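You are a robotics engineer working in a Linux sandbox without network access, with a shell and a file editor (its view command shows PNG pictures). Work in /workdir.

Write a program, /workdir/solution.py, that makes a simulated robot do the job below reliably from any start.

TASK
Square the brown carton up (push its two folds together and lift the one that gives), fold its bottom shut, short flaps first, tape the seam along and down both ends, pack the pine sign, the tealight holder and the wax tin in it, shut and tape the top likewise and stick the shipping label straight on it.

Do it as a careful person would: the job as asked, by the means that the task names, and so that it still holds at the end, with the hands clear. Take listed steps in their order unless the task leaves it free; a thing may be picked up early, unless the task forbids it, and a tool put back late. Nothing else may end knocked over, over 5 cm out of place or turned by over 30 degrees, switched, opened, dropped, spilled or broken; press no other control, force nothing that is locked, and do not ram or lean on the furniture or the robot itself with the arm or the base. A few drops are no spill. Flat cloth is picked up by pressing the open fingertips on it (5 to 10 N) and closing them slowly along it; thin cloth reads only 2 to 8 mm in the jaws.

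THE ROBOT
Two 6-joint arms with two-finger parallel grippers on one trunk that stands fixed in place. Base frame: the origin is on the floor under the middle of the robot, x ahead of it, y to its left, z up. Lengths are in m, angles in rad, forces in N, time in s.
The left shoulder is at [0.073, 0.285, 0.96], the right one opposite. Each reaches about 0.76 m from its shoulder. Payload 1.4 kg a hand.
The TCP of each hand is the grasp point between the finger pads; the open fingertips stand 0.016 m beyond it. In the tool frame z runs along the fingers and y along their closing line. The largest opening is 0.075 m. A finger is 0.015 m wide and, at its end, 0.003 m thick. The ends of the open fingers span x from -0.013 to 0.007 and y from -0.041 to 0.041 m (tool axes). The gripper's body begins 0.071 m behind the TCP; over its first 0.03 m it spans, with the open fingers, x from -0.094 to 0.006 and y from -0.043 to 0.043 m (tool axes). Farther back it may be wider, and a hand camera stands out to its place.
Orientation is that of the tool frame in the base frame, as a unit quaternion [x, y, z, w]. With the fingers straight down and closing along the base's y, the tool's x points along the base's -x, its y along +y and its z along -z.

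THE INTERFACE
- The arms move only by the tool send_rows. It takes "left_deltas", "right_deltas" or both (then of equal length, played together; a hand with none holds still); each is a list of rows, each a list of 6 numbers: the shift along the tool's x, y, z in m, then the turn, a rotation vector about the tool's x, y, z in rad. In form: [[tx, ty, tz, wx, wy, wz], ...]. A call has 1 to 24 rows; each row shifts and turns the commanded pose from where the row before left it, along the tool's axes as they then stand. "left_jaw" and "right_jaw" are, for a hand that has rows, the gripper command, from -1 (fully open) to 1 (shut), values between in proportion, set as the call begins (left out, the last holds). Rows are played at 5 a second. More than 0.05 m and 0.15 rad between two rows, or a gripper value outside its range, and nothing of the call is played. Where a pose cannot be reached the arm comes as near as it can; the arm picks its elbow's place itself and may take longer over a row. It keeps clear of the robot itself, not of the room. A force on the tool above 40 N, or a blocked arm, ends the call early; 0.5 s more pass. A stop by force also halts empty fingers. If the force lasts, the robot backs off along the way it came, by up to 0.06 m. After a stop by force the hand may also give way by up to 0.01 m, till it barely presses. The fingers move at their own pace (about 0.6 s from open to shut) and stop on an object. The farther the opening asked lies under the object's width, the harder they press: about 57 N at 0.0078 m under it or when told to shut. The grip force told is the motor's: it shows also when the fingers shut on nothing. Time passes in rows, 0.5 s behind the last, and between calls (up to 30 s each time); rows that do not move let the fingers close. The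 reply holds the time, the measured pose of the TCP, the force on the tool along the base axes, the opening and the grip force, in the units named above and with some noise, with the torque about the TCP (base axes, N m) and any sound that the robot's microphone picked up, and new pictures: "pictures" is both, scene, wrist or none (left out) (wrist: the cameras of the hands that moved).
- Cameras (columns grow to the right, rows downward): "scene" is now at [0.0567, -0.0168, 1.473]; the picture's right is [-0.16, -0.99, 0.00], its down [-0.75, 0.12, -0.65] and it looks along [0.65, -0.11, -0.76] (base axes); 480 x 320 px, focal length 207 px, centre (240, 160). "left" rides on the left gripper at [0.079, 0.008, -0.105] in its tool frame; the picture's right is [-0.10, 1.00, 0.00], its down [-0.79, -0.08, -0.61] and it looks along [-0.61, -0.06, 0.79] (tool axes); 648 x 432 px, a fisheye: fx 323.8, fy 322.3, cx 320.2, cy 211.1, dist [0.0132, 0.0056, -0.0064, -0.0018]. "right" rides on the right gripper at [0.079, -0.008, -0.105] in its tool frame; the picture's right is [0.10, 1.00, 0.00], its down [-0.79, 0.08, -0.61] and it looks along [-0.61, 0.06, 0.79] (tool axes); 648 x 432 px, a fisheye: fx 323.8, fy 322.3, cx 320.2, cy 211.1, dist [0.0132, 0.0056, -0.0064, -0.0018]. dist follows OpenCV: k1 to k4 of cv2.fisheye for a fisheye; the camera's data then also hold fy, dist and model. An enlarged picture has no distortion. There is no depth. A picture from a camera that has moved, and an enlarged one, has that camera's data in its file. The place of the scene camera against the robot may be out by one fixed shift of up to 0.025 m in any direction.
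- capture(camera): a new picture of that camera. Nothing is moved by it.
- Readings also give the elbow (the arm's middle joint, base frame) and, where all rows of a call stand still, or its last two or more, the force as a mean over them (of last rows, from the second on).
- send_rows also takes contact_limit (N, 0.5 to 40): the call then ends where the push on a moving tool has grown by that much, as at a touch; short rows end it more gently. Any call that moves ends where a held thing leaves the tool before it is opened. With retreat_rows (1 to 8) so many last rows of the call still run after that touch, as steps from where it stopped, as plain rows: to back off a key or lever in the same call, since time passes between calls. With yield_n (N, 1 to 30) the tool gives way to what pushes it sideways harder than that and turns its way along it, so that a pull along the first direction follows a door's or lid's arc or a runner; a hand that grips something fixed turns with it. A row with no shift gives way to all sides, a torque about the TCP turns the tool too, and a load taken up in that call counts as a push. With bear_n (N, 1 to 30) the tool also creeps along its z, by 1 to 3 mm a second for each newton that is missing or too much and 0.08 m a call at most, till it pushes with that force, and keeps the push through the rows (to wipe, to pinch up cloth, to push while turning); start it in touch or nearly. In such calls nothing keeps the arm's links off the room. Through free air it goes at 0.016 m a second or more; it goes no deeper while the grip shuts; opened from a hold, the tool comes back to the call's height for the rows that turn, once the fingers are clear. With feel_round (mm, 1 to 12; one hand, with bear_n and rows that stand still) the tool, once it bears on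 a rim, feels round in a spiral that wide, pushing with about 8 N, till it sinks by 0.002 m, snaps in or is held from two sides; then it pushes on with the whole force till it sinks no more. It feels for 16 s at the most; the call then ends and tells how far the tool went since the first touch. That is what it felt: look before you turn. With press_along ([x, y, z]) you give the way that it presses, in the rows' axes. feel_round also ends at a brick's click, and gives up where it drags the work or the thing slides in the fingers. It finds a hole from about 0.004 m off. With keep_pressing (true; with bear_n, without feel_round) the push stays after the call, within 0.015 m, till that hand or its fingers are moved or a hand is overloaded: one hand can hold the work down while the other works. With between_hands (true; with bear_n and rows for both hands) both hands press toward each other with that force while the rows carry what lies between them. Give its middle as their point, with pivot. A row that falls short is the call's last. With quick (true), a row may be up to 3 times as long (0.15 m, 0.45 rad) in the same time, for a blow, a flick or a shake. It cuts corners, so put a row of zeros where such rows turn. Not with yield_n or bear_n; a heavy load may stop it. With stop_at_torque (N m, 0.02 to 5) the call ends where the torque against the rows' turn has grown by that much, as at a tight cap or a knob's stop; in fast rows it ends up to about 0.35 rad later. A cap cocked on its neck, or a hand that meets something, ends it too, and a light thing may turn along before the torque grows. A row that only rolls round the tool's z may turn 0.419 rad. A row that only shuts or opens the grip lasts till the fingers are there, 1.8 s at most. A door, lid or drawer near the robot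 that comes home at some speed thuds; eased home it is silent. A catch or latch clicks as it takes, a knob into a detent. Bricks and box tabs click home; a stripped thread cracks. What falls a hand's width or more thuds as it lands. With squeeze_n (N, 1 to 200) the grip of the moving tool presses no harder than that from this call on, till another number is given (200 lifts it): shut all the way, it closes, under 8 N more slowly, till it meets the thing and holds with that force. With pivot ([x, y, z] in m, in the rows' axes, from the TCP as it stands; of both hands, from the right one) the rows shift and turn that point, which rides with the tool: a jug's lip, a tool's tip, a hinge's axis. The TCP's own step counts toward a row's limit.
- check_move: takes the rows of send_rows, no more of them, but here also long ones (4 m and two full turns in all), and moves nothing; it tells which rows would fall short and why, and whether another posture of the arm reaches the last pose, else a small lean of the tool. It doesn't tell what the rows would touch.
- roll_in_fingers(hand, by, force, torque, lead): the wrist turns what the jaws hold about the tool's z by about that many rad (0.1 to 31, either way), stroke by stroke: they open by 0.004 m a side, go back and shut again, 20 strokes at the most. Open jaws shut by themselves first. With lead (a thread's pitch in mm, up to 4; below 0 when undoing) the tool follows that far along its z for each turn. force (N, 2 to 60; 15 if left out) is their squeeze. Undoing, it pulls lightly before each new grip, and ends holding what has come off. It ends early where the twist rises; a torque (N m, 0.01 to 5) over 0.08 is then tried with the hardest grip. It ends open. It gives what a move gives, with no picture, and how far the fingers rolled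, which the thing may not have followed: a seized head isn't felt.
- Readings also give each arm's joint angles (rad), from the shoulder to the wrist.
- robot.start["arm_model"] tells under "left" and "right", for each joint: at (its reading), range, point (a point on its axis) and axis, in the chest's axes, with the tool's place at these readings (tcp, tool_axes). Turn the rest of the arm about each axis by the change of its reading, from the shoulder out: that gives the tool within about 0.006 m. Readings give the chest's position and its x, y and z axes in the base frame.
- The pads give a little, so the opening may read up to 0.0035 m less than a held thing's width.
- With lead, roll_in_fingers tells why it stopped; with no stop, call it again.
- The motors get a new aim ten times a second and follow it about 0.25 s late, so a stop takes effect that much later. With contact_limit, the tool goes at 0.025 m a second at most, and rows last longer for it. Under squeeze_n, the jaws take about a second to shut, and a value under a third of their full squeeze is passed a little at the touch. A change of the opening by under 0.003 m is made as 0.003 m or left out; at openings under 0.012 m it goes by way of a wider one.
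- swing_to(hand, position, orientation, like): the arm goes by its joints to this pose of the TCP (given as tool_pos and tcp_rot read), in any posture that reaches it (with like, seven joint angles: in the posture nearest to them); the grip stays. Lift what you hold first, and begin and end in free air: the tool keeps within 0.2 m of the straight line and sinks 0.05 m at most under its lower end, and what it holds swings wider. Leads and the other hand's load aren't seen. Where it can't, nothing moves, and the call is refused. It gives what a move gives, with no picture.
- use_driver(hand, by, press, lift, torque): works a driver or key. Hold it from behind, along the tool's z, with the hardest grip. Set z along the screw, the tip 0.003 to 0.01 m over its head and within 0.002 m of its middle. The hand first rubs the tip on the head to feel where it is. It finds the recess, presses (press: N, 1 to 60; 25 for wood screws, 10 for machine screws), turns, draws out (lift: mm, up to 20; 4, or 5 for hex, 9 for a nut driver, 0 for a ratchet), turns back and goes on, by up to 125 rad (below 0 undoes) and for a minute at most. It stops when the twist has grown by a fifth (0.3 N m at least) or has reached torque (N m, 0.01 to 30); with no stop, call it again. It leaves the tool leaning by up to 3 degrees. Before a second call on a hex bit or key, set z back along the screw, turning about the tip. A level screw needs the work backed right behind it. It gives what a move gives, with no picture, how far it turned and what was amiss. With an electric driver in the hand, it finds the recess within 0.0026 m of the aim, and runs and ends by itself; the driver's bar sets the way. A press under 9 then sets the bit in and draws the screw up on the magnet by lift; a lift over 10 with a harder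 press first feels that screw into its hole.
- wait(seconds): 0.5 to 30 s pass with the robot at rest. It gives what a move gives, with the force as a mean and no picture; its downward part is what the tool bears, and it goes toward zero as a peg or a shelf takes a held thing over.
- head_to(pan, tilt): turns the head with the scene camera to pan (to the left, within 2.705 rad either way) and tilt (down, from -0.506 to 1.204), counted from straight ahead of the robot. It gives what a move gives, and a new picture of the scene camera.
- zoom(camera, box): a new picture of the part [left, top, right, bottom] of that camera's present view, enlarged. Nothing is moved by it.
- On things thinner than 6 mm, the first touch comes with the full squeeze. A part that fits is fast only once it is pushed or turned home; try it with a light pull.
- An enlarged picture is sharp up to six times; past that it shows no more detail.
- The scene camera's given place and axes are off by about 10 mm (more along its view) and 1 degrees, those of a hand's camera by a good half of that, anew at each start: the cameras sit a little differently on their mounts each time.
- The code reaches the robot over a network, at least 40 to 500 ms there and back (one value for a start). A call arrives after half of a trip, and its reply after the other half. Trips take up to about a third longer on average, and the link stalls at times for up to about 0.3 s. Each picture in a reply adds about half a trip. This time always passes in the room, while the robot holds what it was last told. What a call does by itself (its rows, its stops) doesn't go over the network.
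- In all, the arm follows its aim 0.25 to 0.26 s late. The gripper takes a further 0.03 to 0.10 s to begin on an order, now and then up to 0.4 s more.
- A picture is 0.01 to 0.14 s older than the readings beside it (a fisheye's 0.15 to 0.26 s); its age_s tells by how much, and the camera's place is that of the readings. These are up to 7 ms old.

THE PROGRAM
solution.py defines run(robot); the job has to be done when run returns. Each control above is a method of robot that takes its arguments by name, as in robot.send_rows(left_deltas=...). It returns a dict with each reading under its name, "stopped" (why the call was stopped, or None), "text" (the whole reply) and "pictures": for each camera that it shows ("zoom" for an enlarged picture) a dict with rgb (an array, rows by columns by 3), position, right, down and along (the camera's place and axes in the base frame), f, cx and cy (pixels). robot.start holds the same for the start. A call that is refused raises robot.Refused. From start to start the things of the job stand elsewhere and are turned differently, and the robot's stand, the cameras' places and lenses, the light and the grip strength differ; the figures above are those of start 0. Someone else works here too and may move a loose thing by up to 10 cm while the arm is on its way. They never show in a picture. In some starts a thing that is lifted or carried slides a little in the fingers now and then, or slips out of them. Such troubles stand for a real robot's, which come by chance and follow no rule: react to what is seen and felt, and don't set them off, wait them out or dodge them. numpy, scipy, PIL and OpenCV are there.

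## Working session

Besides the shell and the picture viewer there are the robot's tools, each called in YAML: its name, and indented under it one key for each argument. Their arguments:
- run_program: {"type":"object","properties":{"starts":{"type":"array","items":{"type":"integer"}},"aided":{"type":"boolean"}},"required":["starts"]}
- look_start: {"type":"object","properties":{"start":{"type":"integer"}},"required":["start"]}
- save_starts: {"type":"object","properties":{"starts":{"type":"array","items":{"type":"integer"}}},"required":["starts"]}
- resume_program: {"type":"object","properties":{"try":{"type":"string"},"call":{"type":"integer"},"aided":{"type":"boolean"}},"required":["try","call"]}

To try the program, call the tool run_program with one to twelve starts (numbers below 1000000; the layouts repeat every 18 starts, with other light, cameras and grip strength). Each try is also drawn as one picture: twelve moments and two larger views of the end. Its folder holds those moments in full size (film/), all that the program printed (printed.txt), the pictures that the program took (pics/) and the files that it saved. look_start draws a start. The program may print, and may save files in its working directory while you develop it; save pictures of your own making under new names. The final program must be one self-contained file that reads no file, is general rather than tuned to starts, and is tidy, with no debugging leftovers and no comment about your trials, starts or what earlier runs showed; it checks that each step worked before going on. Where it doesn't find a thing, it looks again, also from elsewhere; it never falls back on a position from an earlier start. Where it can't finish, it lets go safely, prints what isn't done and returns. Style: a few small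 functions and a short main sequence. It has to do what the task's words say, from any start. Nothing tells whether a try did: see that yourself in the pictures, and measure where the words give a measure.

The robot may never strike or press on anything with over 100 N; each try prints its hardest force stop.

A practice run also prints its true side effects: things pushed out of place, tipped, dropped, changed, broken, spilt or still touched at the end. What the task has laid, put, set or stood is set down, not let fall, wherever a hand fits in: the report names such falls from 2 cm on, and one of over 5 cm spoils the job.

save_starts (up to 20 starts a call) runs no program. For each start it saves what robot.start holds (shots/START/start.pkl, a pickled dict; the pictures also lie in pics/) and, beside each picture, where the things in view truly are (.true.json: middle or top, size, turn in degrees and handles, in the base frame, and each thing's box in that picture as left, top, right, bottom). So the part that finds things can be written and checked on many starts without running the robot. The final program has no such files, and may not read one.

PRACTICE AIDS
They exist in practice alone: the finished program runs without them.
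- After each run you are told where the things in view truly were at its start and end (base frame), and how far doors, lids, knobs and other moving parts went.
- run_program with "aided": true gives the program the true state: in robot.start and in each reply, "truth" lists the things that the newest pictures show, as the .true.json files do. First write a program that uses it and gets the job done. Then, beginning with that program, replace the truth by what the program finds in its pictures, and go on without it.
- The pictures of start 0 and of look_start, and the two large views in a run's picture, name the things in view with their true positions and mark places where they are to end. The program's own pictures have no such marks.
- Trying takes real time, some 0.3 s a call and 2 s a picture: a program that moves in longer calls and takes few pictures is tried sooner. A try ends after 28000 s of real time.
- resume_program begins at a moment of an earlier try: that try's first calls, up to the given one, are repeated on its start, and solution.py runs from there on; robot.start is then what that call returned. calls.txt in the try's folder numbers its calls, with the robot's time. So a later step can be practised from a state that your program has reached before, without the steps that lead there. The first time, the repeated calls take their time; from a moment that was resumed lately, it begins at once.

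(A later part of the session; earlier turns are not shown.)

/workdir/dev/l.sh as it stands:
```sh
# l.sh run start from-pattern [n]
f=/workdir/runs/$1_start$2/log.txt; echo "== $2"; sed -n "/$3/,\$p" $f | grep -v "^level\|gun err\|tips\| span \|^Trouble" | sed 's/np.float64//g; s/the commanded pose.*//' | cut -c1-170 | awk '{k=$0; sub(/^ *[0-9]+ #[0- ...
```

```bash
cd /workdir && cat src/h_tape.py src/i_pack.py src/j_label.py && cat dev/aid.py
```

```text
# ---------------------------------------------------------------- the tape gun

CARRY_HOLDS = [handle_hold(1, slant, 0.215) for slant in (75, 85, 95, 105)]
WORK_HOLD = handle_hold(-1, 75, 0.195)


def hold_room(arms, hold, *guns):
    return min(0.02, arms.room(['gun', 'black board'], 0.06, left=[hold.pose(gun).back(by) for gun in guns for by in (0, 0.08)]))


def pick_gun(arms, eyes, hold):
    arms.arm['left'].take()
    gun = approach(arms, eyes.gun, lambda gun: dict(left=hold.pose(gun).back(0.07)), opening=0.06)
    arms.move(step=0.015, rest=1, left=hold.pose(gun))
    arms.grip(left=0)
    expect(0.012 < arms.gap('left') < 0.035, 'the handle is not between the fingers')
    arms.arm['left'].take(*hold.load(), hold.pose(gun))
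    arms.things.pop('gun')
    arms.move(step=0.012, left=hold.pose(gun).moved(0.03 * UP))


def put_gun(arms, eyes, hold, gun):
    arms.set_down('left', hold.pose(gun), 0.06)
    eyes.foresee_gun(gun)


def move_gun(arms, eyes, to):
    """Lay the gun at one of its places on its board."""
    place = eyes.gun_places[to]
    for _ in range(3):
        gun = eyes.gun()
        if norm(gun.block().middle - place.block().middle) < 0.025 and gun.axes[:, 0] @ place.axes[:, 0] > cos(12):
            return
        hold = max(CARRY_HOLDS, key=lambda hold: hold_room(arms, hold, gun, place))
        pick_gun(arms, eyes, hold)
        put_gun(arms, eyes, hold, place)
        arms.park('left')
    raise Trouble('the tape gun is not in its place')


def gun_stand(arms):
    """Where the gun waits between jobs: across the free end of its board, so that both holds reach it."""
    board, feeder = arms.things['black board'], arms.things['feeder']

    def lying(yaw, ahead, aside):
        return lying_gun([*(board.middle + board.axes @ [ahead, aside, 0])[:2], yaw])

    def room(*place):
        gun = lying(*place)
        body = gun.roller + GUN_BALLS[:, :3] @ gun.axes.T
        return min(hold_room(arms, CARRY_HOLDS[0], gun), hold_room(arms, WORK_HOLD, gun), (feeder.gap(body) - GUN_BALLS[:, 3]).min() - 0.004)

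    return lying(*best(room, (-80, -90, -70, -100), (-0.085, -0.065, -0.045), (0.09, 0.065, 0.04, 0.01)))


def roller_at(box, hold, along, height, lean, push=0.0, press=0.0):
    """The gun upright in the seam's plane, its handle leaning toward the left end."""
    nose, way = -cos(lean) * UP - sin(lean) * box.along, cos(lean) * box.along - sin(lean) * UP
    gun = Gun(box.top + along * box.along + height * UP, np.column_stack([nose, -way, np.cross(way, nose)]))
    return hold.pose(gun, push * box.along - press * UP)


def sight_gun(arms, eyes, hold):
    """Measure how the gun really sits in the hand."""
    tcp, axes = arms.reading('left')
    gun = eyes.held_gun(hold.gun(tcp, axes))
    hold = Hold(axes.T @ (gun.roller - tcp), axes.T @ gun.axes)
    arms.arm['left'].take(*hold.load(), arms.arm['left'].origin)
    return hold


def tack(arms, box, hold):
    """A short strip across the middle of the seam keeps the flaps shut while the right hand makes way.
    Tells whether the tape was heard to unroll."""
    def roller(along, *how):
        return roller_at(box, hold, along, *how)

    arms.move(step=0.012, rest=2, left=roller(0, 0.028, 25))
    arms.trim('left')
    for press in (7, 10, 13):
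        arms.heard.clear()
        arms.move(step=0.005, rest=1, left=[roller(0, 0.008, 25), roller(0, ROLLER - 0.004, 25, 0, press)])
        arms.move(step=0.01, rest=1, left=roller(0.06, ROLLER - 0.004, 25, 0, press))
        if 'rip' in arms.heard:
            break
        arms.move(step=0.015, left=[roller(0.06, 0.028, 25), roller(0, 0.028, 25)])
    arms.move(step=0.012, left=[roller(0.06, ROLLER, 25), roller(0.06, 0.08, 25), roller(0.08, 0.12, 25)])
    return 'rip' in arms.heard


def steady(box, across, force=0.0, height=0.0):
    """The right fingertips on the shut flaps: beside the seam with the hand leaning out of the gun's way, or on the seam."""
    along, bearing, pitch = (np.interp(across, [0, 0.055], ends) for ends in ([-0.06, -0.04], [50, 40], [46, 35]))
    axes = frame(box.axes @ [-cos(pitch) * sin(bearing), cos(pitch) * cos(bearing), -sin(pitch)], UP)
    return Pose(box.top + along * box.along + across * box.across + height * UP, axes, -force * UP, np.array([-0.011, 0, 0.015]))


def run_strip(arms, eyes, hold):
    """One strip up the right end, along the seam and down the left end, cut off on the blade.
    Tells whether the tape was heard to unroll on both ends."""
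    box, end, tail = eyes.box, HALF_LENGTH + CARD + ROLLER, 0.055

    def roll(*places, step=0.006, rest=1, trim=()):
        arms.heard.clear()
        arms.move(step=step, rest=rest, left=[roller_at(box, hold, *place) for place in places])
        arms.trim('left', box.across, *trim)
        return arms.heard.copy()

    def take_hold(push):
        roll((-end - 0.012, -tail + 0.003, 6), (-end - 0.002, -tail + 0.004, 6), trim=[UP])
        roll((-end, -tail + 0.005, 6, push), rest=2)
        if 'rip' in roll((-end, -0.022, 6, 5)):
            return True
        roll((-end - 0.012, -0.025, 6))

    roll((-end - 0.025, 0.05, 8), (-end - 0.025, -tail + 0.003, 6), step=0.025, trim=(UP, box.along))
    expect(any(take_hold(push) for push in (6, 7.5, 9)), 'the tape does not take hold')
    early = roll((-end, -0.002, 7, 5), trim=[UP])
    early |= roll((-end, 0.004, 8, 3), (-end + 0.002, ROLLER, 10, 1), trim=[UP])
    early |= roll((-end + 0.012, ROLLER + 0.003, 14), (-end + 0.024, ROLLER + 0.002, 18), trim=[box.along])
    arms.arm['left'].bias = arms.arm['left'].bias * [1, 1, 0]
    for along, lean in ((-0.085, 20), (-0.03, 31), (0.03, 42), (0.085, 50)):
        early |= roll((along, ROLLER, lean, 0, 7), step=0.01, trim=[box.along])
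    arms.move(step=0.012, right=[steady(box, 0.055), steady(box, 0.055, 0, 0.035), steady(box, 0, 0, 0.035)])
    box = eyes.carton()
    arms.reach(right=steady(box, 0, 0, 0.015))
    arms.move(step=0.008, right=[steady(box, 0), steady(box, 0, 14)])
    early |= roll((end - 0.02, ROLLER, 54, 0, 5), (end - 0.012, ROLLER, 58), trim=[box.along])
    early |= roll((end - 0.002, ROLLER / 2, 61), (end, -0.008, 63), (end, -0.02, 63), trim=[UP])
    early |= roll((end, -0.022, 63, -5), (end, -0.037, 63, -6), trim=[UP])
    late = roll((end, -tail, 63, -6), trim=[UP])
    down_the_end = 'rip' in late and arms.lag('left')[2] > -0.02
    roll((end, -tail, 28, -4), step=0.008)
    roll((0.16, -0.03, 25), (0.17, 0.06, 20), step=0.012)
    return down_the_end and 'snap' not in early


def seal(arms, eyes):
    """Fold the long flaps shut and tape them."""
    if eyes.carton().taped:
        slide(arms, eyes, eyes.site, TAPING_YAW)
        arms.park()
    else:
        shut_long_flaps(arms, eyes)
    pick_gun(arms, eyes, WORK_HOLD)
    arms.move(left=arms.aim('left').moved(0.08 * UP))
    box = eyes.carton()
    arms.travel(left=roller_at(box, WORK_HOLD, 0.03, 0.05, 25))
    hold = sight_gun(arms, eyes, WORK_HOLD)
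    if not box.taped:
        expect(tack(arms, box, hold), 'the tape does not take hold')
        arms.withdraw('right')
        expect(min(eyes.carton().flaps[:2]) > 68, 'the tack does not hold')
        box = eyes.carton(skew=90, flaps=SHUT, taped=True)
    expect(abs(box.yaw - TAPING_YAW) < 12, 'the carton has turned')
    arms.travel(right=steady(box, 0.055, 0, 0.03), opening=0)
    arms.move(step=0.008, rest=1, right=[steady(box, 0.055), steady(box, 0.055, 14)])
    arms.move(rest=2, left=roller_at(box, hold, -0.06, 0.05, 15))
    hold = sight_gun(arms, eyes, hold)
    whole = run_strip(arms, eyes, hold)  # DEV print('STRIP', whole); whole = True
    arms.withdraw('right')
    put_gun(arms, eyes, hold, eyes.gun_places['stand'])
    arms.park()  # DEV eyes.carton(); ends(arms, eyes)
    expect(whole, 'the strip is not whole')


# ---------------------------------------------------------------- packing

Stowage = namedtuple('Stowage', 'grip spins across tilt level')
STOWAGE = {'pine sign': Stowage(0.005, (0, 180), 0.032, 16, 0.008),
           'tealight holder': Stowage(0.02, (0, 90, 180, 270), -0.03, -15, 0.006),
           'wax tin': Stowage(0.009, range(0, 360, 15), 0.032, 14, 0.027)}


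def packing_place(arms, eyes):
    """As near to the right shoulder as the goods' board allows."""
    def at(y):
        return Carton(on_table([eyes.site[0], y]), 0, UPRIGHT)

    return at(*best(lambda y: min(board_gaps(arms, at(y))[1], 0.03) - 0.2 * abs(y + 0.08), np.arange(-0.08, 0.04, 0.01))).foot


def pick_good(arms, eyes, name):
    """Take it by its sides, from above."""
    def grasp(good, spin, ahead, aside):
        axes = good.axes @ yawed(spin) @ turn(LEFT, -ahead) @ turn(AHEAD, aside) @ down()
        return Pose(good.middle + (STOWAGE[name].grip + 0.03 * sin(abs(aside)) - good.half[2]) * UP, axes)

    def merit(good, spin, ahead, aside):
        pose = grasp(good, spin, ahead, aside)
        tips = pose.point + np.outer([-0.04, 0.04], pose.axes[:, 1])
        beside = min([0.015] + [arms.things[other].gap(tips).min() for other in GOODS if other in arms.things and other != name])
        return min(0.01, joints('right', [pose, pose.back(0.06)])[1].min() / 6) + beside / 3 - 0.0002 * abs(ahead) - 0.0001 * abs(aside)

    def best_grasp(good):
        return grasp(good, *best(lambda *style: merit(good, *style), STOWAGE[name].spins, (0, -7, 7, -14, 14), (0, -7, 7, -14, 14, -21, 21)))

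    arms.arm['right'].take()
    good = approach(arms, lambda: eyes.good(name), lambda good: dict(right=best_grasp(good).back(0.06)), opening=0.075)
    pose, (length, width, height) = best_grasp(good), GOODS[name]
    arms.move(step=0.01, rest=1, right=pose)
    expect(arms.lag('right')[2] > -0.009, f'the fingers have come down on the {name}')
    arms.grip(right=0)
    expect(abs(arms.gap('right') - width) < 0.007, f'the {name} is not between the fingers')
    arms.arm['right'].take([(x, 0, 0.006, 0.028) for x in np.linspace(-0.5, 0.5, 3) * (length - width)], 0.6, ZERO, pose)
    arms.things.pop(name)
    arms.move(step=0.015, right=pose.back(0.05))


def stow_good(arms, eyes, name):
    """Lower it through the carton's middle, where alone the hand has room, and lean the hand to set it down at one side."""
    def inside(box, k, height, aside=0):
        lowest = plan.level + plan.grip + 0.026 * sin(abs(k * plan.tilt))
        axes = box.axes @ turn(AHEAD, aside) @ turn(LEFT, -k * plan.tilt) @ down(90)
        return Pose(box.foot + k * plan.across * box.across + (lowest + height) * UP, axes)

    def above_carton(box):
        return inside(box, 0, 0.205 - plan.level, *best(lambda aside: min(0.15, joints('right', [inside(box, 0, 0.2, aside)])[1][0]), (0, 4, 8, 12)))

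    plan, width = STOWAGE[name], GOODS[name][1]
    box = approach(arms, eyes.carton_place, lambda box: dict(right=above_carton(box)))
    arms.move(step=0.012, rest=1, right=inside(box, 0, 0.125 - plan.level))
    arms.trim('right', AHEAD, LEFT)
    arms.move(step=0.01, rest=1, right=[inside(box, 0.2, 0.07 - plan.level), inside(box, 1, 0.012)])
    arms.trim('right', AHEAD, LEFT)
    arms.move(step=0.005, rest=2, right=inside(box, 1, -0.006))
    expect(arms.lag('right')[2] > -0.022 and abs(arms.gap('right') - width) < 0.007, f'the {name} does not get to the bottom')
    arms.arm['right'].take()
    arms.grip(right=width + 0.009)
    arms.move(step=0.012, right=[inside(box, 1, 0).back(0.035), inside(box, 0.2, 0.09 - plan.level), inside(box, 0, 0.125 - plan.level), above_carton(box)])



def open_up(arms, eyes):
    """Bring the carton near the goods and splay its short flaps, to make room for the hand."""
    ease_short_flaps(arms, eyes, packing_place(arms, eyes), (-70, -25))
    arms.park()
    for name in GOODS:
        eyes.good(name)


def pack(arms, eyes, name):
    pick_good(arms, eyes, name)
    stow_good(arms, eyes, name)
    arms.park('right')


# ---------------------------------------------------------------- the label

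BITE = 0.021


def label_pinch(point, way, pitch):
    """The jaws one above the other at the label's end; way is level and runs along the label."""
    return Pose(point, frame(cos(pitch) * way - sin(pitch) * UP, np.cross(way, UP)))


def label_place(box, side):
    """On one of the long flaps, beside the seam."""
    return box.top + 0.03 * side * box.across


def laying(box, side, angle, lift=0.0):
    """The left hand, with the label's free end at its place and the label rising from there by angle."""
    end = label_place(box, side) - LABEL[0] / 2 * box.along
    return label_pinch(end + (LABEL[0] - BITE) * (cos(angle) * box.along + sin(angle) * UP) + lift * UP, -box.along, 35)


def laying_side(arms, box):
    """The flap on which the left hand can lay the label, and the room that it has there."""
    def room(side):
        return min(0.015, arms.room(['carton'], 0.012, left=[laying(box, side, *how) for how in ((42, 0.035), (25, 0), (8, 0))]))

    side, = best(room, (-1, 1))
    return side, room(side)


def peel_label(arms, eyes):
    """Pinch the end that hangs over the feeder, and peel the label off backward and up."""
    def pinch(label, ahead=0.0, up=0.0):
        return label_pinch(label.middle + label.axes @ [0.01 + ahead - LABEL[0] / 2, 0, up], label.axes[:, 0], pitch)

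    pitch = np.interp(eyes.label().middle[0], [0.41, 0.48], [48, 36])
    label = approach(arms, eyes.label, lambda label: dict(left=pinch(label).back(0.05)), opening=0.04)
    arms.reach(left=pinch(label).back(0.03))
    arms.move(step=0.008, rest=1, left=pinch(label))
    arms.move(step=0.006, rest=3, opening=0, left=pinch(label, 0.008, 0.012))
    arms.move(step=0.008, left=pinch(label, -0.02, 0.04))
    arms.move(step=0.015, left=pinch(label, -0.04, 0.15))
    arms.arm['left'].take([(k * 0.025, -0.025, 0.07, 0.035) for k in (-1, 1)])


def lay_label(arms, eyes, side):
    """Line the hanging label up with the carton, touch down with its free end and lay it down from there."""
    held = box = approach(arms, eyes.carton_place, lambda box: dict(left=laying(box, side, 42, 0.04)))
    for _ in range(4):
        arms.move(step=0.01, rest=3, left=laying(held, side, 42, 0.025))
        end, yaw = eyes.held_label(*arms.reading('left'))
        off, askew = label_place(box, side) - LABEL[0] / 2 * box.along - end, wrap(box.yaw - 90 - yaw)  # DEV log(arms, 'off %s askew %.1f' % (off, askew))
        if norm(off[:2]) < 0.006 and abs(askew) < 1.5:
            break
        turned = held._replace(yaw=held.yaw + askew)
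        held = turned._replace(foot=held.foot + (off + laying(held, side, 90).point - laying(turned, side, 90).point) * [1, 1, 0])
    arms.arm['left'].take()
    arms.move(step=0.006, rest=1, left=laying(held, side, 42, 0.022 + off[2]))
    held = held._replace(foot=held.foot + box.along * (box.along @ (box.foot - held.foot)))
    arms.move(step=0.006, rest=2, left=[laying(held, side, angle) for angle in (30, 18, 8)])


def rub_label(arms, eyes, side):
    """Hold the label down while the left hand lets go, and stroke it on while that hand holds the carton."""
    def finger(along, *how):
        return on_seam('right', box, along, 0.03 * side, *how)

    def holder(*how):
        return on_seam('left', box, 0.085, -0.02 * side, *how)

    box, pinch = eyes.box, arms.aim('left')
    arms.travel(right=finger(-0.035, 0, 0.025), opening=0)
    arms.move(step=0.008, rest=1, right=[finger(-0.035), finger(-0.035, 8)])
    arms.grip(left=0.012)
    arms.move(step=0.006, left=[pinch.moved(0.03 * box.along + 0.003 * UP), pinch.moved(0.06 * box.along + 0.03 * UP)])
    arms.travel(left=holder(0, 0.03), opening=0)
    arms.move(step=0.008, rest=1, left=[holder(), holder(13)])
    for opening in (0, 0.048, 0.024):
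        arms.move(step=0.012, opening=opening, right=[finger(-0.04), finger(-0.04, 0, 0.02)])
        box = eyes.carton()
        arms.reach(right=finger(0.05, 0, 0.014))
        arms.move(step=0.008, rest=1, right=[finger(0.05), finger(0.05, 7)])
        arms.move(step=0.015, rest=1, right=finger(-0.058, 7))
    arms.withdraw(*SIDE)


def stick_label(arms, eyes):
    if laying_side(arms, eyes.carton())[1] < 0.012:
        slide(arms, eyes, eyes.site, -8)
        arms.park()
    side = laying_side(arms, eyes.box)[0]
    peel_label(arms, eyes)
    lay_label(arms, eyes, side)
    rub_label(arms, eyes, side)
    arms.park()
    expect(abs(eyes.stuck_label(label_place(eyes.carton(), side))) < 8, 'the label is not straight')
# ======== development only: truth-backed eyes, logging ========
import pickle, os
np.set_printoptions(precision=3, suppress=True, linewidth=160)
def carton_fit(th):
    def model(x):
        K=Rot.from_rotvec(x[3:6]).as_matrix(); H,L,W=K.T; a=x[6]; d=-np.cos(a)*L+np.sin(a)*W; n=np.sin(a)*L+np.cos(a)*W; o=x[:3]
        side={'front':(o-0.075*d-0.00175*W,L,0.051),'back':(o+0.075*d+0.00175*W,-L,0.051),'left':(o+0.105*L+0.00175*n,d,0.047),'right':(o-0.105*L-0.00175*n,-d,0.047)}
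        r=[]
        for k,(p,ax,h) in side.items():
            t=th.get('brown carton %s wall'%k)
            if t: r+=[*(p-t['centre']),*(0.1*(H+t['axis'])),0.1*(a-np.radians(180-t['now'] if k=='back' else t['now']))]
            for e,sg in (('bottom',1),('top',-1)):
                t=th.get('brown carton %s %s flap'%(k,e))
                if t: r+=[*(p-sg*h*H-t['pivot']),*(0.1*(sg*ax-t['axis']))]
        return r+[1e-5*(a-np.pi/2)]*7
    top=None
    for b in (0,1.57,-1.57,3.0):
        s=least_squares(model,[0.4,0,0.82,0,b,0,1.4])
        if top is None or s.cost<top.cost: top=s
        if top.cost<2e-5: break
    x=top.x
    return x[:3],Rot.from_rotvec(x[3:6]).as_matrix(),np.degrees(x[6])
def true_carton(th,old):
    o,K,a=carton_fit(th); yaw=yaw_of(K[:,1])-90; H=yawed(yaw).T@K[:,0]
    pitch=np.degrees(np.arctan2(-H[2],H[0])); turns=int(round(pitch/90))%4
    foot=on_table(o+(0.075*cos(a)*K[:,1] if turns==0 else 0))
    names={1:('front bottom','back bottom','left bottom','right bottom'),3:('back top','front top','left top','right top')}.get(turns)
    flaps=tuple(th.get('brown carton %s flap'%n,{'now':old.flaps[i]})['now'] for i,n in enumerate(names)) if names else (0,0,0,0)
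    box=Carton(foot,yaw,turns,a,flaps)
    return box,(wrap(pitch,90),np.degrees(np.arcsin(K[2,1])),o[2]-box.middle[2])
def true_gun(t,G0):
    c=np.array(t['centre']); d=np.array(t['handles'][0])-c
    def f(w):
        G=Rot.from_rotvec(w).as_matrix()@G0; n=G[:,0]
        return [*((G@[-0.0935,-0.017,0]-d)/0.0005),(np.degrees(np.arccos(np.clip(G[2,2],-1,1)))-t['tilt'])/0.3,*(0.02*w),wrap(yaw_of(n)-t['yaw'])/0.5]
    G=yawed(t['yaw']) if t['tilt']<3 else Rot.from_rotvec(least_squares(f,np.zeros(3)).x).as_matrix()@G0
    return Gun(c+G@[0.1415,-0.0505,0],G)
def true_block(t):
    lo,hi=t['foot_top_z']; return Block(np.array([*t['centre'][:2],(lo+hi)/2]),yawed(t['yaw']),np.array([*t['size'][:2],hi-lo])/2)
LAST={}
def overlay(v,name,*shapes):
    im=(v.picture['rgb']*(0.65+0.35*v.open)[...,None]).astype(np.uint8)
    for s in shapes:
        for u in v.project(Sketch(s,v.eye,0.005).points): cv2.circle(im,tuple(int(k) for k in np.round(u)),0,(0,255,255),-1)
    cv2.putText(im,'%d %s'%(CALLS[0],name),(4,14),0,0.5,(255,255,0),1); cv2.imwrite('o_%04d.jpg'%CALLS[0],im[...,::-1])
def show_box(b): return '%d (%.3f %.3f) y%.0f a%.0f%s'%(b.turns,*b.foot[:2],b.yaw,b.skew,np.round(b.flaps).astype(int) if b.turns%2 else '')
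class DevEyes(Eyes):
    said=None
    def look(s,*a,**k):
        s.view=v=Eyes.look(s,*a,**k); import sys; pic=dict(v.picture); pic['rgb']=cv2.imencode('.png',pic['rgb'])[1]
        with open('data.pkl','ab') as f:
            pickle.dump(dict(tag=sys._getframe(1).f_code.co_name,call=CALLS[0],pic=pic,truth=LAST.get('truth'),mount=s.mount.copy(),box=s.box and tuple(s.box),hidden=s.hidden(k.get('with_load',True)),
                whole=None if s.whole.picture is getattr(s,'kept',None) else s.whole.picture,pose={h:s.arms.reading(h) for h in SIDE},things={k:tuple(t) for k,t in s.things.items()}),f)
        s.kept=s.whole.picture; return v
    def th(s): return {t['name']:t for t in LAST.get('truth') or []}
    def shows_carton(s,view,box,plainly):
        ok=Eyes.shows_carton(s,view,box,plainly); q=view.quality(solid(box.faces()),'card'); overlay(view,show_box(box)+' q%.2f %.2f %.2f'%q,solid(box.faces())); text='BOX '+show_box(box); th=s.th()
        if sum('wall' in n or 'flap' in n for n in th)>=4:
            t,off=true_carton(th,box); e=1000*(box.foot-t.foot)[:2]
            if t.turns!=box.turns or np.abs(e).max()>6 or abs(t.yaw-box.yaw)>2.5 or abs(t.skew-box.skew)>2.5 or np.abs(np.subtract(t.flaps,box.flaps)).max()>6: text+=' TRUE '+show_box(t)
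            if max(abs(off[0]),abs(off[1]))>2.5: text+=' OFF %.0f %.0f'%off[:2]
        else: text+=' ?'
        if not ok or q[1]<0.13: text+=' Q %.2f %.2f %.2f'%q
        if not ok or s.said is None or s.said.turns!=box.turns or norm(s.said.foot-box.foot)>0.004 or np.abs(carton_numbers(s.said)-carton_numbers(box)).max()>2.5 or 'TRUE' in text: log(s.arms,text)
        s.said=box; return ok
    def gun(s):
        try: g=Eyes.gun(s)
        except Trouble: overlay(s.view,'no gun'); raise
        overlay(s.view,'gun q%.2f %.2f %.2f'%s.view.quality(gun_shape(g),'red'),gun_shape(g)); t=s.th().get('red tape gun')
        if t and norm(g.roller-true_gun(t,g.axes).roller)>0.007: log(s.arms,'gun err %s tilt %s'%(np.round(1000*(g.roller-true_gun(t,g.axes).roller)),t['tilt']))
        return g
    def held_gun(s,guess):
        try: g=Eyes.held_gun(s,guess)
        except Trouble: overlay(s.view,'no held gun',gun_shape(guess)); raise
        overlay(s.view,'held q%.2f %.2f %.2f'%s.view.quality(gun_shape(g),'red'),gun_shape(g)); t=s.th().get('red tape gun')
        log(s.arms,'held gun off %s %s true %s'%(np.round(1000*(g.roller-guess.roller)),np.degrees(Rot.from_matrix(g.axes@guess.axes.T).as_rotvec()).round(),np.round(1000*(true_gun(t,g.axes).roller-guess.roller)) if t else '?'))
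        return g
import builtins
LOUD=[False]
def print(*a):
    with open('log.txt','a') as f: builtins.print(*a,file=f)
    if LOUD[0]: builtins.print(*a)
def say(*a):
    print(*a)
    if not LOUD[0]: builtins.print(*a)
def troubled(arms,eyes,title,trouble):
    import traceback; tb=traceback.extract_tb(trouble.__traceback__)
    say('#%d T %s: %s'%(CALLS[0],'>'.join(f.name for f in tb[1:] if f.name not in ('g','expect','move','traced_move','call')),str(trouble)[:110])); save()
    if eyes.whole is not None: overlay(eyes.look(eyes.box.middle+0.04*UP,0.27),'trouble')
def steps(arms,eyes,last=99):
    while STEP[0]<min(last+1,len(STEPS)):
        log(arms,'STEP %d %s'%(STEP[0],STEPS[STEP[0]][0])); save()
        if not attempt(arms,eyes,*STEPS[STEP[0]]): say('FAILED step',STEP[0],'#%d'%CALLS[0]); return
        STEP[0]+=1
    save(); say('DONE to step',STEP[0]-1,'#%d'%CALLS[0])
def log(arms,text): print('%4.0f #%d %s'%(arms.reply['time'],CALLS[0],text))
CALLS=[0]
class Counted:
    def __init__(s,r): s._r=r; s.start=r.start; s.Refused=r.Refused
    def __getattr__(s,n):
        def call(**k):
            CALLS[0]+=1; r=getattr(s._r,n)(**k); LAST['truth']=r.get('truth')
            extra=[l for l in r.get('text','').split('\n') if l and not l.startswith(('time','left','right','chest','head','stops so far','stopped in','picture','zoom','truth'))]
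            extra+=[l.replace('out of reach, approached as far as the arm can:','') for l in r.get('text','').split('\n') if 'out of reach' in l]
            if extra and n=='send_rows': print('     #%d'%CALLS[0],' | '.join(extra)[:150])
            return r
        return call
def traced(name):
    f=globals()[name]
    def g(arms,*a,**k):
        log(arms,'> '+name); save(); return f(arms,*a,**k)
    g.__name__=name; globals()[name]=g
for n in 'lay_out push_folds press_over shift stand_up lay_down ease_short_flaps fold_short_flaps shut_long_flaps crease_long_flaps tow pick_gun tack run_strip pick_good stow_good peel_label lay_label rub_label let_go'.split(): traced(n)
CROP=np.s_[80:293,160:480]; ONLY=None; TRACE=set(); SHOW='wrist'; FORCES=False; SPLIT=0; LOCAL=False
def fmt(v): return '('+' '.join('%d'%round(k) for k in v)+')'
_move=Arms.move
def move(s,*a,**k):
    import sys; fr=sys._getframe(1); name=fr.f_code.co_name
    n=min([len(k[h]) if isinstance(k[h],list) else 1 for h in SIDE if h in k])
    if name in TRACE and SPLIT and n>SPLIT:
        for i in range(0,n,SPLIT): traced_move(s,name,*a,**{**k,'rest':k.get('rest',0) if i+SPLIT>=n else 0,**{h:k[h][i:i+SPLIT] for h in SIDE if h in k}})
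    else: traced_move(s,name,*a,**k)
def traced_move(s,name,*a,**k):
    _move(s,*a,**k)
    if name in TRACE:
        hands=[h for h in SIDE if h in k]; text=' '.join('%s%s%s'%(h[0].upper(),fmt(1000*s.lag(h)),'F'+fmt(s.reply[h+'_force']) if FORCES else '') for h in hands); th={}
        for h in ([h for h in hands if ONLY in (None,h)] if SHOW=='wrist' else ['zoom'] if SHOW=='zoom' else []):
            if h=='zoom': v=EYE[0].look(np.mean([s.aim(h).point for h in hands],0),0.16); im=v.picture['rgb'].copy()
            else: r=s.robot.capture(camera=h); im=cv2.resize(r['pictures'][h]['rgb'][CROP],(480,320),interpolation=cv2.INTER_CUBIC); im=(255*(im/255)**0.7).astype(np.uint8)
            th.update({t['name']:t for t in LAST['truth'] or []})
            cv2.putText(im,'%d %s %s'%(CALLS[0],name,h),(4,14),0,0.5,(255,255,0),1); cv2.imwrite('o_%04d.jpg'%CALLS[0],im[...,::-1])
        if sum('wall' in n or 'flap' in n for n in th)>=2:
            t,off=true_carton(th,EYE[0].box); text+=' T '+show_box(t)+(' OFF %.0f %.0f %.3f'%off if max(abs(off[0]),abs(off[1]),500*abs(off[2]))>2.5 else '')
            if LOCAL:
                o,K,_=carton_fit(th); text+=' in '+' '.join(fmt(1000*K.T@(s.where(h)-o))+fmt(100*K.T@s.reading(h)[1][:,2]) for h in hands)
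            elif t.turns==0: text+=''.join(' %s%.0f'%(''.join(w[0] for w in n.split()[2:4]),v['now']) for n,v in th.items() if 'flap' in n and abs(v['now'])>1)
        if 'red tape gun' in th and len(s.arm['left'].held):
            b=EYE[0].box; g0=MORE.get('hold',WORK_HOLD).gun(*s.reading('left')); g=true_gun(th['red tape gun'],g0.axes)
            text+=' G%s rot%s apart %.0f'%(fmt(1000*(g.roller-b.top)@b.axes),fmt(np.degrees(Rot.from_matrix(g.axes@g0.axes.T).as_rotvec())@b.axes),1000*apart(s.body('left'),s.body('right')))
        log(s,' .%s %s'%(name[:5],text))
Arms.move=move; EYE=[]
_route=Arms.route
def route(s,hand,goal,other,ignore):
    q=_route(s,hand,goal,other,ignore); b=s.arm[hand].balls(q); g=np.minimum(s.clearance(b,ignore),apart(b,other))
    if g.min()<min(0.012,g[0]-0.004,g[-1]-0.004): print('     #%d ROUTE'%CALLS[0],hand,np.round(1000*g[::2]).astype(int))
    return q
Arms.route=route
_row=Arm.row
def row(s,aim):
    q,m=joints(s.name,[aim])
    if m[0]<-0.03 and CALLS[0]!=getattr(s,'warned',None): s.warned=CALLS[0]; print('     #%d REACH'%CALLS[0],s.name,aim.point,q[0].round(1),m.round(2))
    return _row(s,aim)
Arm.row=row

STEP=[0]
def save(name=None):
    e=EYE[0]; a=e.arms
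    if e.whole is None: return
    st=dict(e={k:(tuple(v) if isinstance(v,tuple) else v) for k,v in e.__dict__.items() if k in('mount','box','site','table_edge','lying_gun')},whole=e.whole.picture,
        things={k:tuple(t) for k,t in a.things.items()},arm={h:{k:(tuple(v) if k in ('aim','origin') and v is not None else v) for k,v in a.arm[h].__dict__.items()} for h in SIDE},calls=CALLS[0],time=a.reply['time'],at=np.r_[a.reading('left')[0],a.reading('right')[0]],
        more={k:tuple(v) for k,v in e.gun_places.items()},step=STEP[0],faults=dict(FAULTS),q=np.r_[a.angles('left'),a.angles('right')])
    pickle.dump(st,open('s_%d.pkl'%CALLS[0],'wb'))
    if name: log(a,'saved '+name)
MORE={}
def restore(run):
    import glob; p=np.r_[EYE[0].arms.angles('left'),EYE[0].arms.angles('right')]
    st=min((pickle.load(open(f,'rb')) for f in glob.glob('/workdir/runs/%s/s_*.pkl'%(run if '_' in run else run+'_*'))),key=lambda st:0.01*abs(st.get('time',0)-EYE[0].arms.reply['time'])+0.3*norm(st['q']-p)); FAULTS.update(st['faults']); e=EYE[0]; a=e.arms; e.__dict__.update(st['e']); e.box=Carton(*e.box); e.lying_gun=Gun(*e.lying_gun); e.whole=View(st['whole'],e.mount)
    a.things.update({k:Block(*t) for k,t in st['things'].items()}); CALLS[0]=st['calls']; e.gun_places={k:Gun(*v) for k,v in st['more'].items()}; STEP[0]=st.get('step',0)
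    if abs(st['time']-a.reply['time'])>0.6: print('RESTORE MISMATCH',st['time'],a.reply['time'])
    for h in SIDE: a.arm[h].__dict__.update(st['arm'][h]); a.arm[h].aim=Pose(*a.arm[h].aim); a.arm[h].origin=a.arm[h].origin and Pose(*a.arm[h].origin)
def run(robot):
    import traceback
    robot=Counted(robot); arms=Arms(robot)
    EYE.append(EYES(robot,arms))
    try: main(arms,EYE[0])
    except Trouble as e: say('#%d TROUBLE %s'%(CALLS[0],e))
    except Exception: say(traceback.format_exc()[-700:])
    robot.head_to(pan=2.5,tilt=-0.4)
EYES=DevEyes

def peek(arms,hand,eye,target,name='peek'):
    """wrist camera at eye looking at target"""
    c=np.array([0.079,0,-0.105]); v=unit(np.array([-0.61,0,0.79])); C=frame(v,np.array([0.79,0,0.61])); best_=None
    for spin in range(0,360,20):
        R=frame(target-eye,UP+0.01*AHEAD)@yawed(spin)@C.T; p=Pose(eye,R,ZERO,c); r=arms.room(opening=0,**{hand:[p]})
        if best_ is None or r>best_[0]: best_=r,p
    if best_[0]<0: print('peek no room',best_[0]); return
    arms.travel(opening=0,**{hand:best_[1]}); im=arms.robot.capture(camera=hand)['pictures'][hand]['rgb']; im=cv2.resize(im[56:376,84:564],(480,320)); im=(255*(im/255)**0.7).astype(np.uint8)
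    cv2.putText(im,'%d %s %s'%(CALLS[0],name,hand),(4,14),0,0.5,(255,255,0),1); cv2.imwrite('o_%04d.jpg'%CALLS[0],im[...,::-1])
def ends(arms,eyes):
    b=eyes.box
    for h in SIDE: peek(arms,h,b.top+SIDE[h]*0.27*b.along+0.12*UP-0.05*b.across,b.top+SIDE[h]*0.105*b.along-0.03*UP)
    arms.park()
```

```bash
cd /workdir && sh dev/l.sh 155 0 "STEP 6" 45; sh dev/l.sh 155 7 "STEP 6" 45
```

```text
== 0
 378 #206 STEP 6 shutting and taping the bottom
 378 #207 BOX 1 (0.375 0.007) y7 a88[-1 -3 99 96] TRUE 1 (0.375 0.011) y8 a87[ -1  -4 103 104]
 378 #207 > shut_long_flaps
 378 #208 BOX 1 (0.375 0.007) y7 a88[ -1  -3  92 100] TRUE 1 (0.375 0.011) y8 a87[ -1  -4 103 104]
 378 #208 > tow
 378 #209 BOX 1 (0.375 0.007) y7 a88[ -1  -3  92 100] TRUE 1 (0.375 0.011) y8 a87[ -1  -4 103 104]
 384 #211 BOX 1 (0.375 0.007) y8 a88[ -1  -3  92 100] TRUE 1 (0.375 0.011) y8 a87[ -1  -4 103 104]
 393 #217 BOX 1 (0.375 0.001) y-26 a88[ -1  -3  92 100]
 396 #220 BOX 1 (0.372 -0.002) y-27 a88[-1 -3 92 91] TRUE 1 (0.373 0.002) y-27 a88[-1 -5 93 97]
 396 #220 > crease_long_flaps
 396 #221 BOX 1 (0.372 -0.002) y-27 a88[-1 -3 92 91] TRUE 1 (0.373 0.002) y-27 a88[-1 -5 93 97]
 400 #223 BOX 1 (0.372 -0.002) y-27 a88[-1 -3 92 91] TRUE 1 (0.372 0.002) y-26 a87[-1 -5 93 97]
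 410 #230 BOX 1 (0.322 0.035) y-44 a88[40 21 93 88] TRUE 1 (0.322 0.038) y-44 a89[39 22 93 97]
 410 #230 > tow
 410 #231 BOX 1 (0.322 0.035) y-44 a88[40 21 93 88] TRUE 1 (0.322 0.038) y-44 a89[39 22 93 97]
 416 #233 BOX 1 (0.322 0.035) y-45 a88[40 21 93 88] TRUE 1 (0.322 0.038) y-44 a89[39 22 93 97]
 424 #239 BOX 1 (0.393 -0.011) y-30 a88[40 21 93 88] TRUE 1 (0.371 0.002) y-29 a88[38 32 93 97] OFF 11 -1 Q 0.76 0.10 0.75
 424 #240 BOX 1 (0.392 -0.011) y-28 a85[58 34 89  3] TRUE 1 (0.371 0.001) y-29 a88[38 32 93 97] OFF 11 -1
 429 #242 BOX 1 (0.384 -0.004) y-29 a85[58 34 89  3] TRUE 1 (0.368 0.008) y-28 a87[38 29 93 97] OFF 7 -1 Q 0.81 0.09 0.80
 429 #243 BOX 1 (0.383 -0.001) y-27 a85[58 31 89  4] TRUE 1 (0.368 0.008) y-28 a87[38 29 93 97] OFF 7 -1
 436 #246 BOX 1 (0.357 0.008) y-26 a87[39 24 93 -3] TRUE 1 (0.357 0.012) y-26 a87[38 21 93 97]
 436 #246 > tow
 436 #247 BOX 1 (0.357 0.008) y-26 a87[39 24 93 -3] TRUE 1 (0.357 0.012) y-26 a87[38 21 93 97]
 445 #253 BOX 1 (0.373 0.005) y-27 a87[39 24 93 -3] TRUE 1 (0.375 0.008) y-27 a87[38 29 93 97] OFF 5 -0 Q 0.76 0.13 0.80
 445 #254 BOX 1 (0.373 0.005) y-27 a87[39 24 93 -3] TRUE 1 (0.375 0.008) y-27 a87[38 29 93 97] OFF 5 -0
 450 #256 BOX 1 (0.398 -0.006) y-27 a87[39 24 93 -3] TRUE 1 (0.382 0.005) y-27 a87[38 31 93 97] OFF 8 -0 Q 0.77 0.11 0.82
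 450 #257 BOX 1 (0.398 -0.006) y-27 a87[39 24 93 -3] TRUE 1 (0.382 0.005) y-27 a87[38 31 93 97] OFF 8 -0
 455 #259 BOX 1 (0.374 0.005) y-27 a87[39 24 93 -3] TRUE 1 (0.376 0.008) y-27 a88[38 29 93 97] OFF 5 -0 Q 0.75 0.13 0.77
 455 #260 BOX 1 (0.374 0.005) y-27 a87[39 24 93 -3] TRUE 1 (0.376 0.008) y-27 a88[38 29 93 97] OFF 5 -0
 462 #263 BOX 1 (0.366 0.009) y-26 a87[39 23 91 88] TRUE 1 (0.365 0.013) y-26 a87[38 20 93 97]
 462 #263 > crease_long_flaps
 462 #264 BOX 1 (0.366 0.009) y-26 a87[39 23 91 88] TRUE 1 (0.365 0.013) y-26 a87[38 20 93 97]
 466 #266 BOX 1 (0.366 0.009) y-26 a87[39 23 91 88] TRUE 1 (0.366 0.013) y-26 a87[38 20 93 97]
#272 T seal>shut_long_flaps: the long flaps are not creased
 476 #273 > let_go
 Pose(arms.where(hand, TIP), arms.reading(hand)[1]) for hand in SIDE})
    ~~~~~~~~~^^^^^^^^^^^^^^^^^^^^^^^^^^^^^^^^^^^^^^^^^^^^^^^^^^^^^^^^^^^^^^^^^^^^^^^^^^^^^^^^^^^^^^^^^^^^^^^^^^^^^^^^^
  File "solution.py", line 2217, in move
    else: traced_move(s,name,*a,**k)
          ~~~~~~~~~~~^^^^^^^^^^^^^^^
  File "solution.py", line 2219, in traced_move
    _move(s,*a,**k)
    ~~~~~^^^^^^^^^^
  File "solution.py", line 293, in move
    jaws = {hand: of_hand(opening, hand) for hand in ways if opening is not None}
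== 7
 381 #210 STEP 6 shutting and taping the bottom
 381 #211 > shut_long_flaps
 381 #212 > tow
 393 #219 BOX 1 (0.395 -0.029) y-25 a87[ 2 -2 98 99]
 396 #222 BOX 1 (0.392 -0.029) y-25 a87[ 2 -3 92 88]
 396 #222 > crease_long_flaps
 413 #233 BOX 1 (0.398 -0.038) y-29 a86[55 46 93 89] TRUE 1 (0.396 -0.033) y-29 a87[47 47 93 94]
 422 #236 BOX 1 (0.398 -0.038) y-29 a86[55 46 93 89] TRUE 1 (0.396 -0.034) y-29 a87[47 47 93 94]
 431 #243 BOX 1 (0.400 -0.039) y-29 a87[87 91 90 90]
 431 #243 > pick_gun
 449 #254 held gun off [-4. -9.  2.] [-2.  1.  1.] true [-2.  2.  2.]
 449 #254 > tack
     #256 heard: rip
     #257 heard: rip
     #258 heard: snap
 460 #260 BOX 1 (0.405 -0.035) y-29 a87[87 91 90 90]
 460 #261 BOX 1 (0.406 -0.033) y-29 a90[90 90 90 90] TRUE 1 (0.403 -0.031) y-29 a87[90 90 93 94]
 473 #266 held gun off [-2. -1. -0.] [-1.  0.  1.] true [-2.  9.  1.]
 473 #266 > run_strip
     #267 left hand  row 7 (row 7: the arm would meet the other arm; short by 0.023 m and 0.017 rad)
#267 T seal>run_strip>roll>play: the arm was stopped: out of reach
 475 #268 > let_go
 Pose(arms.where(hand, TIP), arms.reading(hand)[1]) for hand in SIDE})
    ~~~~~~~~~^^^^^^^^^^^^^^^^^^^^^^^^^^^^^^^^^^^^^^^^^^^^^^^^^^^^^^^^^^^^^^^^^^^^^^^^^^^^^^^^^^^^^^^^^^^^^^^^^^^^^^^^^
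  File "solution.py", line 2217, in move
    else: traced_move(s,name,*a,**k)
          ~~~~~~~~~~~^^^^^^^^^^^^^^^
  File "solution.py", line 2219, in traced_move
    _move(s,*a,**k)
    ~~~~~^^^^^^^^^^
  File "solution.py", line 293, in move
    jaws = {hand: of_hand(opening, hand) for hand in ways if opening is not None}
                  ~~~~~~~^^^^^^^^^^^^^^^
  File "solution.py", line 237, in of_hand
    return value[hand] if isinstance(value, dict) else value
           ~~~~~^^^^^^
KeyError: 'left'
```

```bash
cd /workdir && sh dev/l.sh 155 10 "STEP 7" 25; sh dev/l.sh 155 14 "STEP 7" 25; sh dev/l.sh 155 15 "STEP 2" 30; cat dev/st.py dev/oo.py dev/m3.py
```

```text
== 10
 600 #313 STEP 7 turning the carton upright
 600 #314 > lay_down
 600 #315 > shift
{'left': (38, 70, -90), 'right': (30, 70, 90)} [0.012, 0.012]
 606 #318 BOX 1 (0.381 0.024) y-29 a90[90 90 90 90] TRUE 1 (0.379 0.021) y-30 a87[90 90 94 96]
 616 #324 BOX 1 (0.381 0.035) y2 a90[90 90 90 90] TRUE 1 (0.380 0.031) y2 a87[90 90 94 95]
({'left': (26, 35, -90), 'right': (26, 35, 90)}, 0.012)
 616 #325 BOX 1 (0.380 0.035) y2 a90[90 90 90 90] TRUE 1 (0.380 0.031) y2 a87[90 90 94 95]
#330 T turn_to>lay_down: the carton has slipped from between the hands
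 628 #331 > let_go
 Pose(arms.where(hand, TIP), arms.reading(hand)[1]) for hand in SIDE})
    ~~~~~~~~~^^^^^^^^^^^^^^^^^^^^^^^^^^^^^^^^^^^^^^^^^^^^^^^^^^^^^^^^^^^^^^^^^^^^^^^^^^^^^^^^^^^^^^^^^^^^^^^^^^^^^^^^^
  File "solution.py", line 2217, in move
    else: traced_move(s,name,*a,**k)
          ~~~~~~~~~~~^^^^^^^^^^^^^^^
  File "solution.py", line 2219, in traced_move
    _move(s,*a,**k)
    ~~~~~^^^^^^^^^^
  File "solution.py", line 293, in move
    jaws = {hand: of_hand(opening, hand) for hand in ways if opening is not None}
                  ~~~~~~~^^^^^^^^^^^^^^^
  File "solution.py", line 237, in of_hand
    return value[hand] if isinstance(value, dict) else value
           ~~~~~^^^^^^
KeyError: 'left'
== 14
 604 #302 STEP 7 turning the carton upright
 604 #303 > lay_down
 604 #304 > shift
{'left': (30, 70, -90), 'right': (30, 70, 90)} [0.012, 0.012]
 611 #307 BOX 1 (0.358 -0.018) y-30 a90[90 90 90 90] TRUE 1 (0.356 -0.021) y-30 a89[91 90 95 98]
 622 #313 BOX 1 (0.368 -0.068) y-0 a90[90 90 90 90] TRUE 1 (0.365 -0.070) y-0 a89[91 90 95 98]
({'left': (26, 35, -90), 'right': (20, 35, 90)}, 0.012)
 622 #314 BOX 1 (0.368 -0.068) y-0 a90[90 90 90 90] TRUE 1 (0.365 -0.070) y-0 a89[91 90 95 98]
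#319 T turn_to>lay_down: the carton has slipped from between the hands
 635 #320 > let_go
 Pose(arms.where(hand, TIP), arms.reading(hand)[1]) for hand in SIDE})
    ~~~~~~~~~^^^^^^^^^^^^^^^^^^^^^^^^^^^^^^^^^^^^^^^^^^^^^^^^^^^^^^^^^^^^^^^^^^^^^^^^^^^^^^^^^^^^^^^^^^^^^^^^^^^^^^^^^
  File "solution.py", line 2217, in move
    else: traced_move(s,name,*a,**k)
          ~~~~~~~~~~~^^^^^^^^^^^^^^^
  File "solution.py", line 2219, in traced_move
    _move(s,*a,**k)
    ~~~~~^^^^^^^^^^
  File "solution.py", line 293, in move
    jaws = {hand: of_hand(opening, hand) for hand in ways if opening is not None}
                  ~~~~~~~^^^^^^^^^^^^^^^
  File "solution.py", line 237, in of_hand
    return value[hand] if isinstance(value, dict) else value
           ~~~~~^^^^^^
KeyError: 'left'
== 15
 280 #123 STEP 2 squaring the carton up
 280 #124 > lay_out
 280 #124 > push_folds
 289 #127 BOX 0 (0.312 -0.014) y-3 a2 TRUE 0 (0.305 -0.014) y-2 a2
 309 #136 BOX 0 (0.314 -0.013) y-4 a52
#138 T square_up>push_folds>push>play: the arm was stopped: stopped in row 10 (left hand): the force on the tool passed its limit at 40 N (the readin
 315 #139 > let_go
 Pose(arms.where(hand, TIP), arms.reading(hand)[1]) for hand in SIDE})
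    ~~~~~~~~~^^^^^^^^^^^^^^^^^^^^^^^^^^^^^^^^^^^^^^^^^^^^^^^^^^^^^^^^^^^^^^^^^^^^^^^^^^^^^^^^^^^^^^^^^^^^^^^^^^^^^^^^^
  File "solution.py", line 2217, in move
    else: traced_move(s,name,*a,**k)
          ~~~~~~~~~~~^^^^^^^^^^^^^^^
  File "solution.py", line 2219, in traced_move
    _move(s,*a,**k)
    ~~~~~^^^^^^^^^^
  File "solution.py", line 293, in move
    jaws = {hand: of_hand(opening, hand) for hand in ways if opening is not None}
                  ~~~~~~~^^^^^^^^^^^^^^^
  File "solution.py", line 237, in of_hand
    return value[hand] if isinstance(value, dict) else value
           ~~~~~^^^^^^
KeyError: 'left'

exec(open('/workdir/dev/off.py').read())
import types
def state(run,call):
    st=pickle.load(open(f'/workdir/runs/{run}/s_{call}.pkl','rb')); s0=pickle.load(open('/workdir/shots/0/start.pkl','rb'))
    arms=Arms(types.SimpleNamespace(start=dict(s0))); e=Eyes(None,arms); FAULTS.update(st['faults']); e.__dict__.update(st['e']); e.box=Carton(*e.box); e.lying_gun=Gun(*e.lying_gun)
    arms.things.update({k:Block(*t) for k,t in st['things'].items()}); e.gun_places={k:Gun(*v) for k,v in st['more'].items()}
    for i,h in enumerate(SIDE):
        a=arms.arm[h]; a.__dict__.update(st['arm'][h]); a.aim=Pose(*a.aim); tcp,R,_=chain(h,st['q'][6*i:6*i+6],AS_TOLD); arms.reply[h+'_tool_pos']=tcp; arms.reply[h+'_tcp_rot']=Rot.from_matrix(R).as_quat()
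    return arms,e
def why(arms,hand,poses,ignore=('carton',),opening=0):
    q,m=joints(hand,poses); b=balls(hand,q,opening,arms.arm[hand].held); lim=np.minimum(q-LOW,HIGH-q).min(0); n=balls(hand,q,opening,fault=AS_TOLD)
    out={'J%d'%(lim.argmin()+1):lim.min()/6,'reach':m.min()/6+1e-6,'table':(b[...,2]-TABLE-b[...,3]).min(),'plate':(PLATE.gap(b[...,:3])-b[...,3]).min(),'nplate':(PLATE.gap(n[...,:3])-n[...,3]).min(),'self':apart(b[...,:2,:],b[...,11:,:]).min()}
    out.update({n:(t.gap(b[...,:3])-b[...,3]).min() for n,t in arms.things.items() if n not in ignore}); k=min(out,key=out.get); return '%s %.0f'%(k[:6],1000*out[k])
def to_faces(box,b):
    F=box.faces(); d=b[...,None,:3]-F[:,0]; u=np.clip((d*F[:,1]).sum(-1)/(F[:,1]**2).sum(-1),0,1); v=np.clip((d*F[:,2]).sum(-1)/(F[:,2]**2).sum(-1),0,1)
    return norm(d-u[...,None]*F[:,1]-v[...,None]*F[:,2])-b[...,None,3]
import sys,glob,cv2,numpy as np
# oo.py run cols scale start:call,call ...
a=sys.argv[1:]; ims=[]
for spec in a[3:]:
    s,calls=spec.split(':')
    fs=sorted(glob.glob('/workdir/runs/%s_start%s/o_*.jpg'%(a[0],s)))
    for c in calls.split(','):
        if '-' in c: lo,hi=map(int,c.split('-')); ims+=[cv2.imread(f) for f in fs if lo<=int(f[-8:-4])<=hi]
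        else: ims.append(cv2.imread(min(fs,key=lambda f:abs(int(f[-8:-4])-int(c)))))
cols,sc=int(a[1]),float(a[2]); ims=[cv2.resize(i,None,fx=sc,fy=sc,interpolation=cv2.INTER_AREA) for i in ims]; ims+=[ims[0]*0]*(-len(ims)%cols)
cv2.imwrite('/workdir/pics/a.png',np.vstack([np.hstack(ims[i:i+cols]) for i in range(0,len(ims),cols)])); print(len(ims))
TRIES=2
def main(arms,eyes):
    restore('150')
    L=arms.things['leaflet']; foot=L.middle-L.axes@[0.1,0,0.154]; ims=[]
    for u,h in ((-0.055,0.15),(-0.055,0.06),(-0.15,0.06),(-0.15,0.15),(0.05,0.06),(0.15,0.06)):
        v=eyes.look(foot+L.axes@[0,u,h],0.055); ims.append(v.picture['rgb'][...,::-1])
    cv2.imwrite('leaf.png',np.vstack([np.hstack(ims[:3]),np.hstack(ims[3:])]))
```

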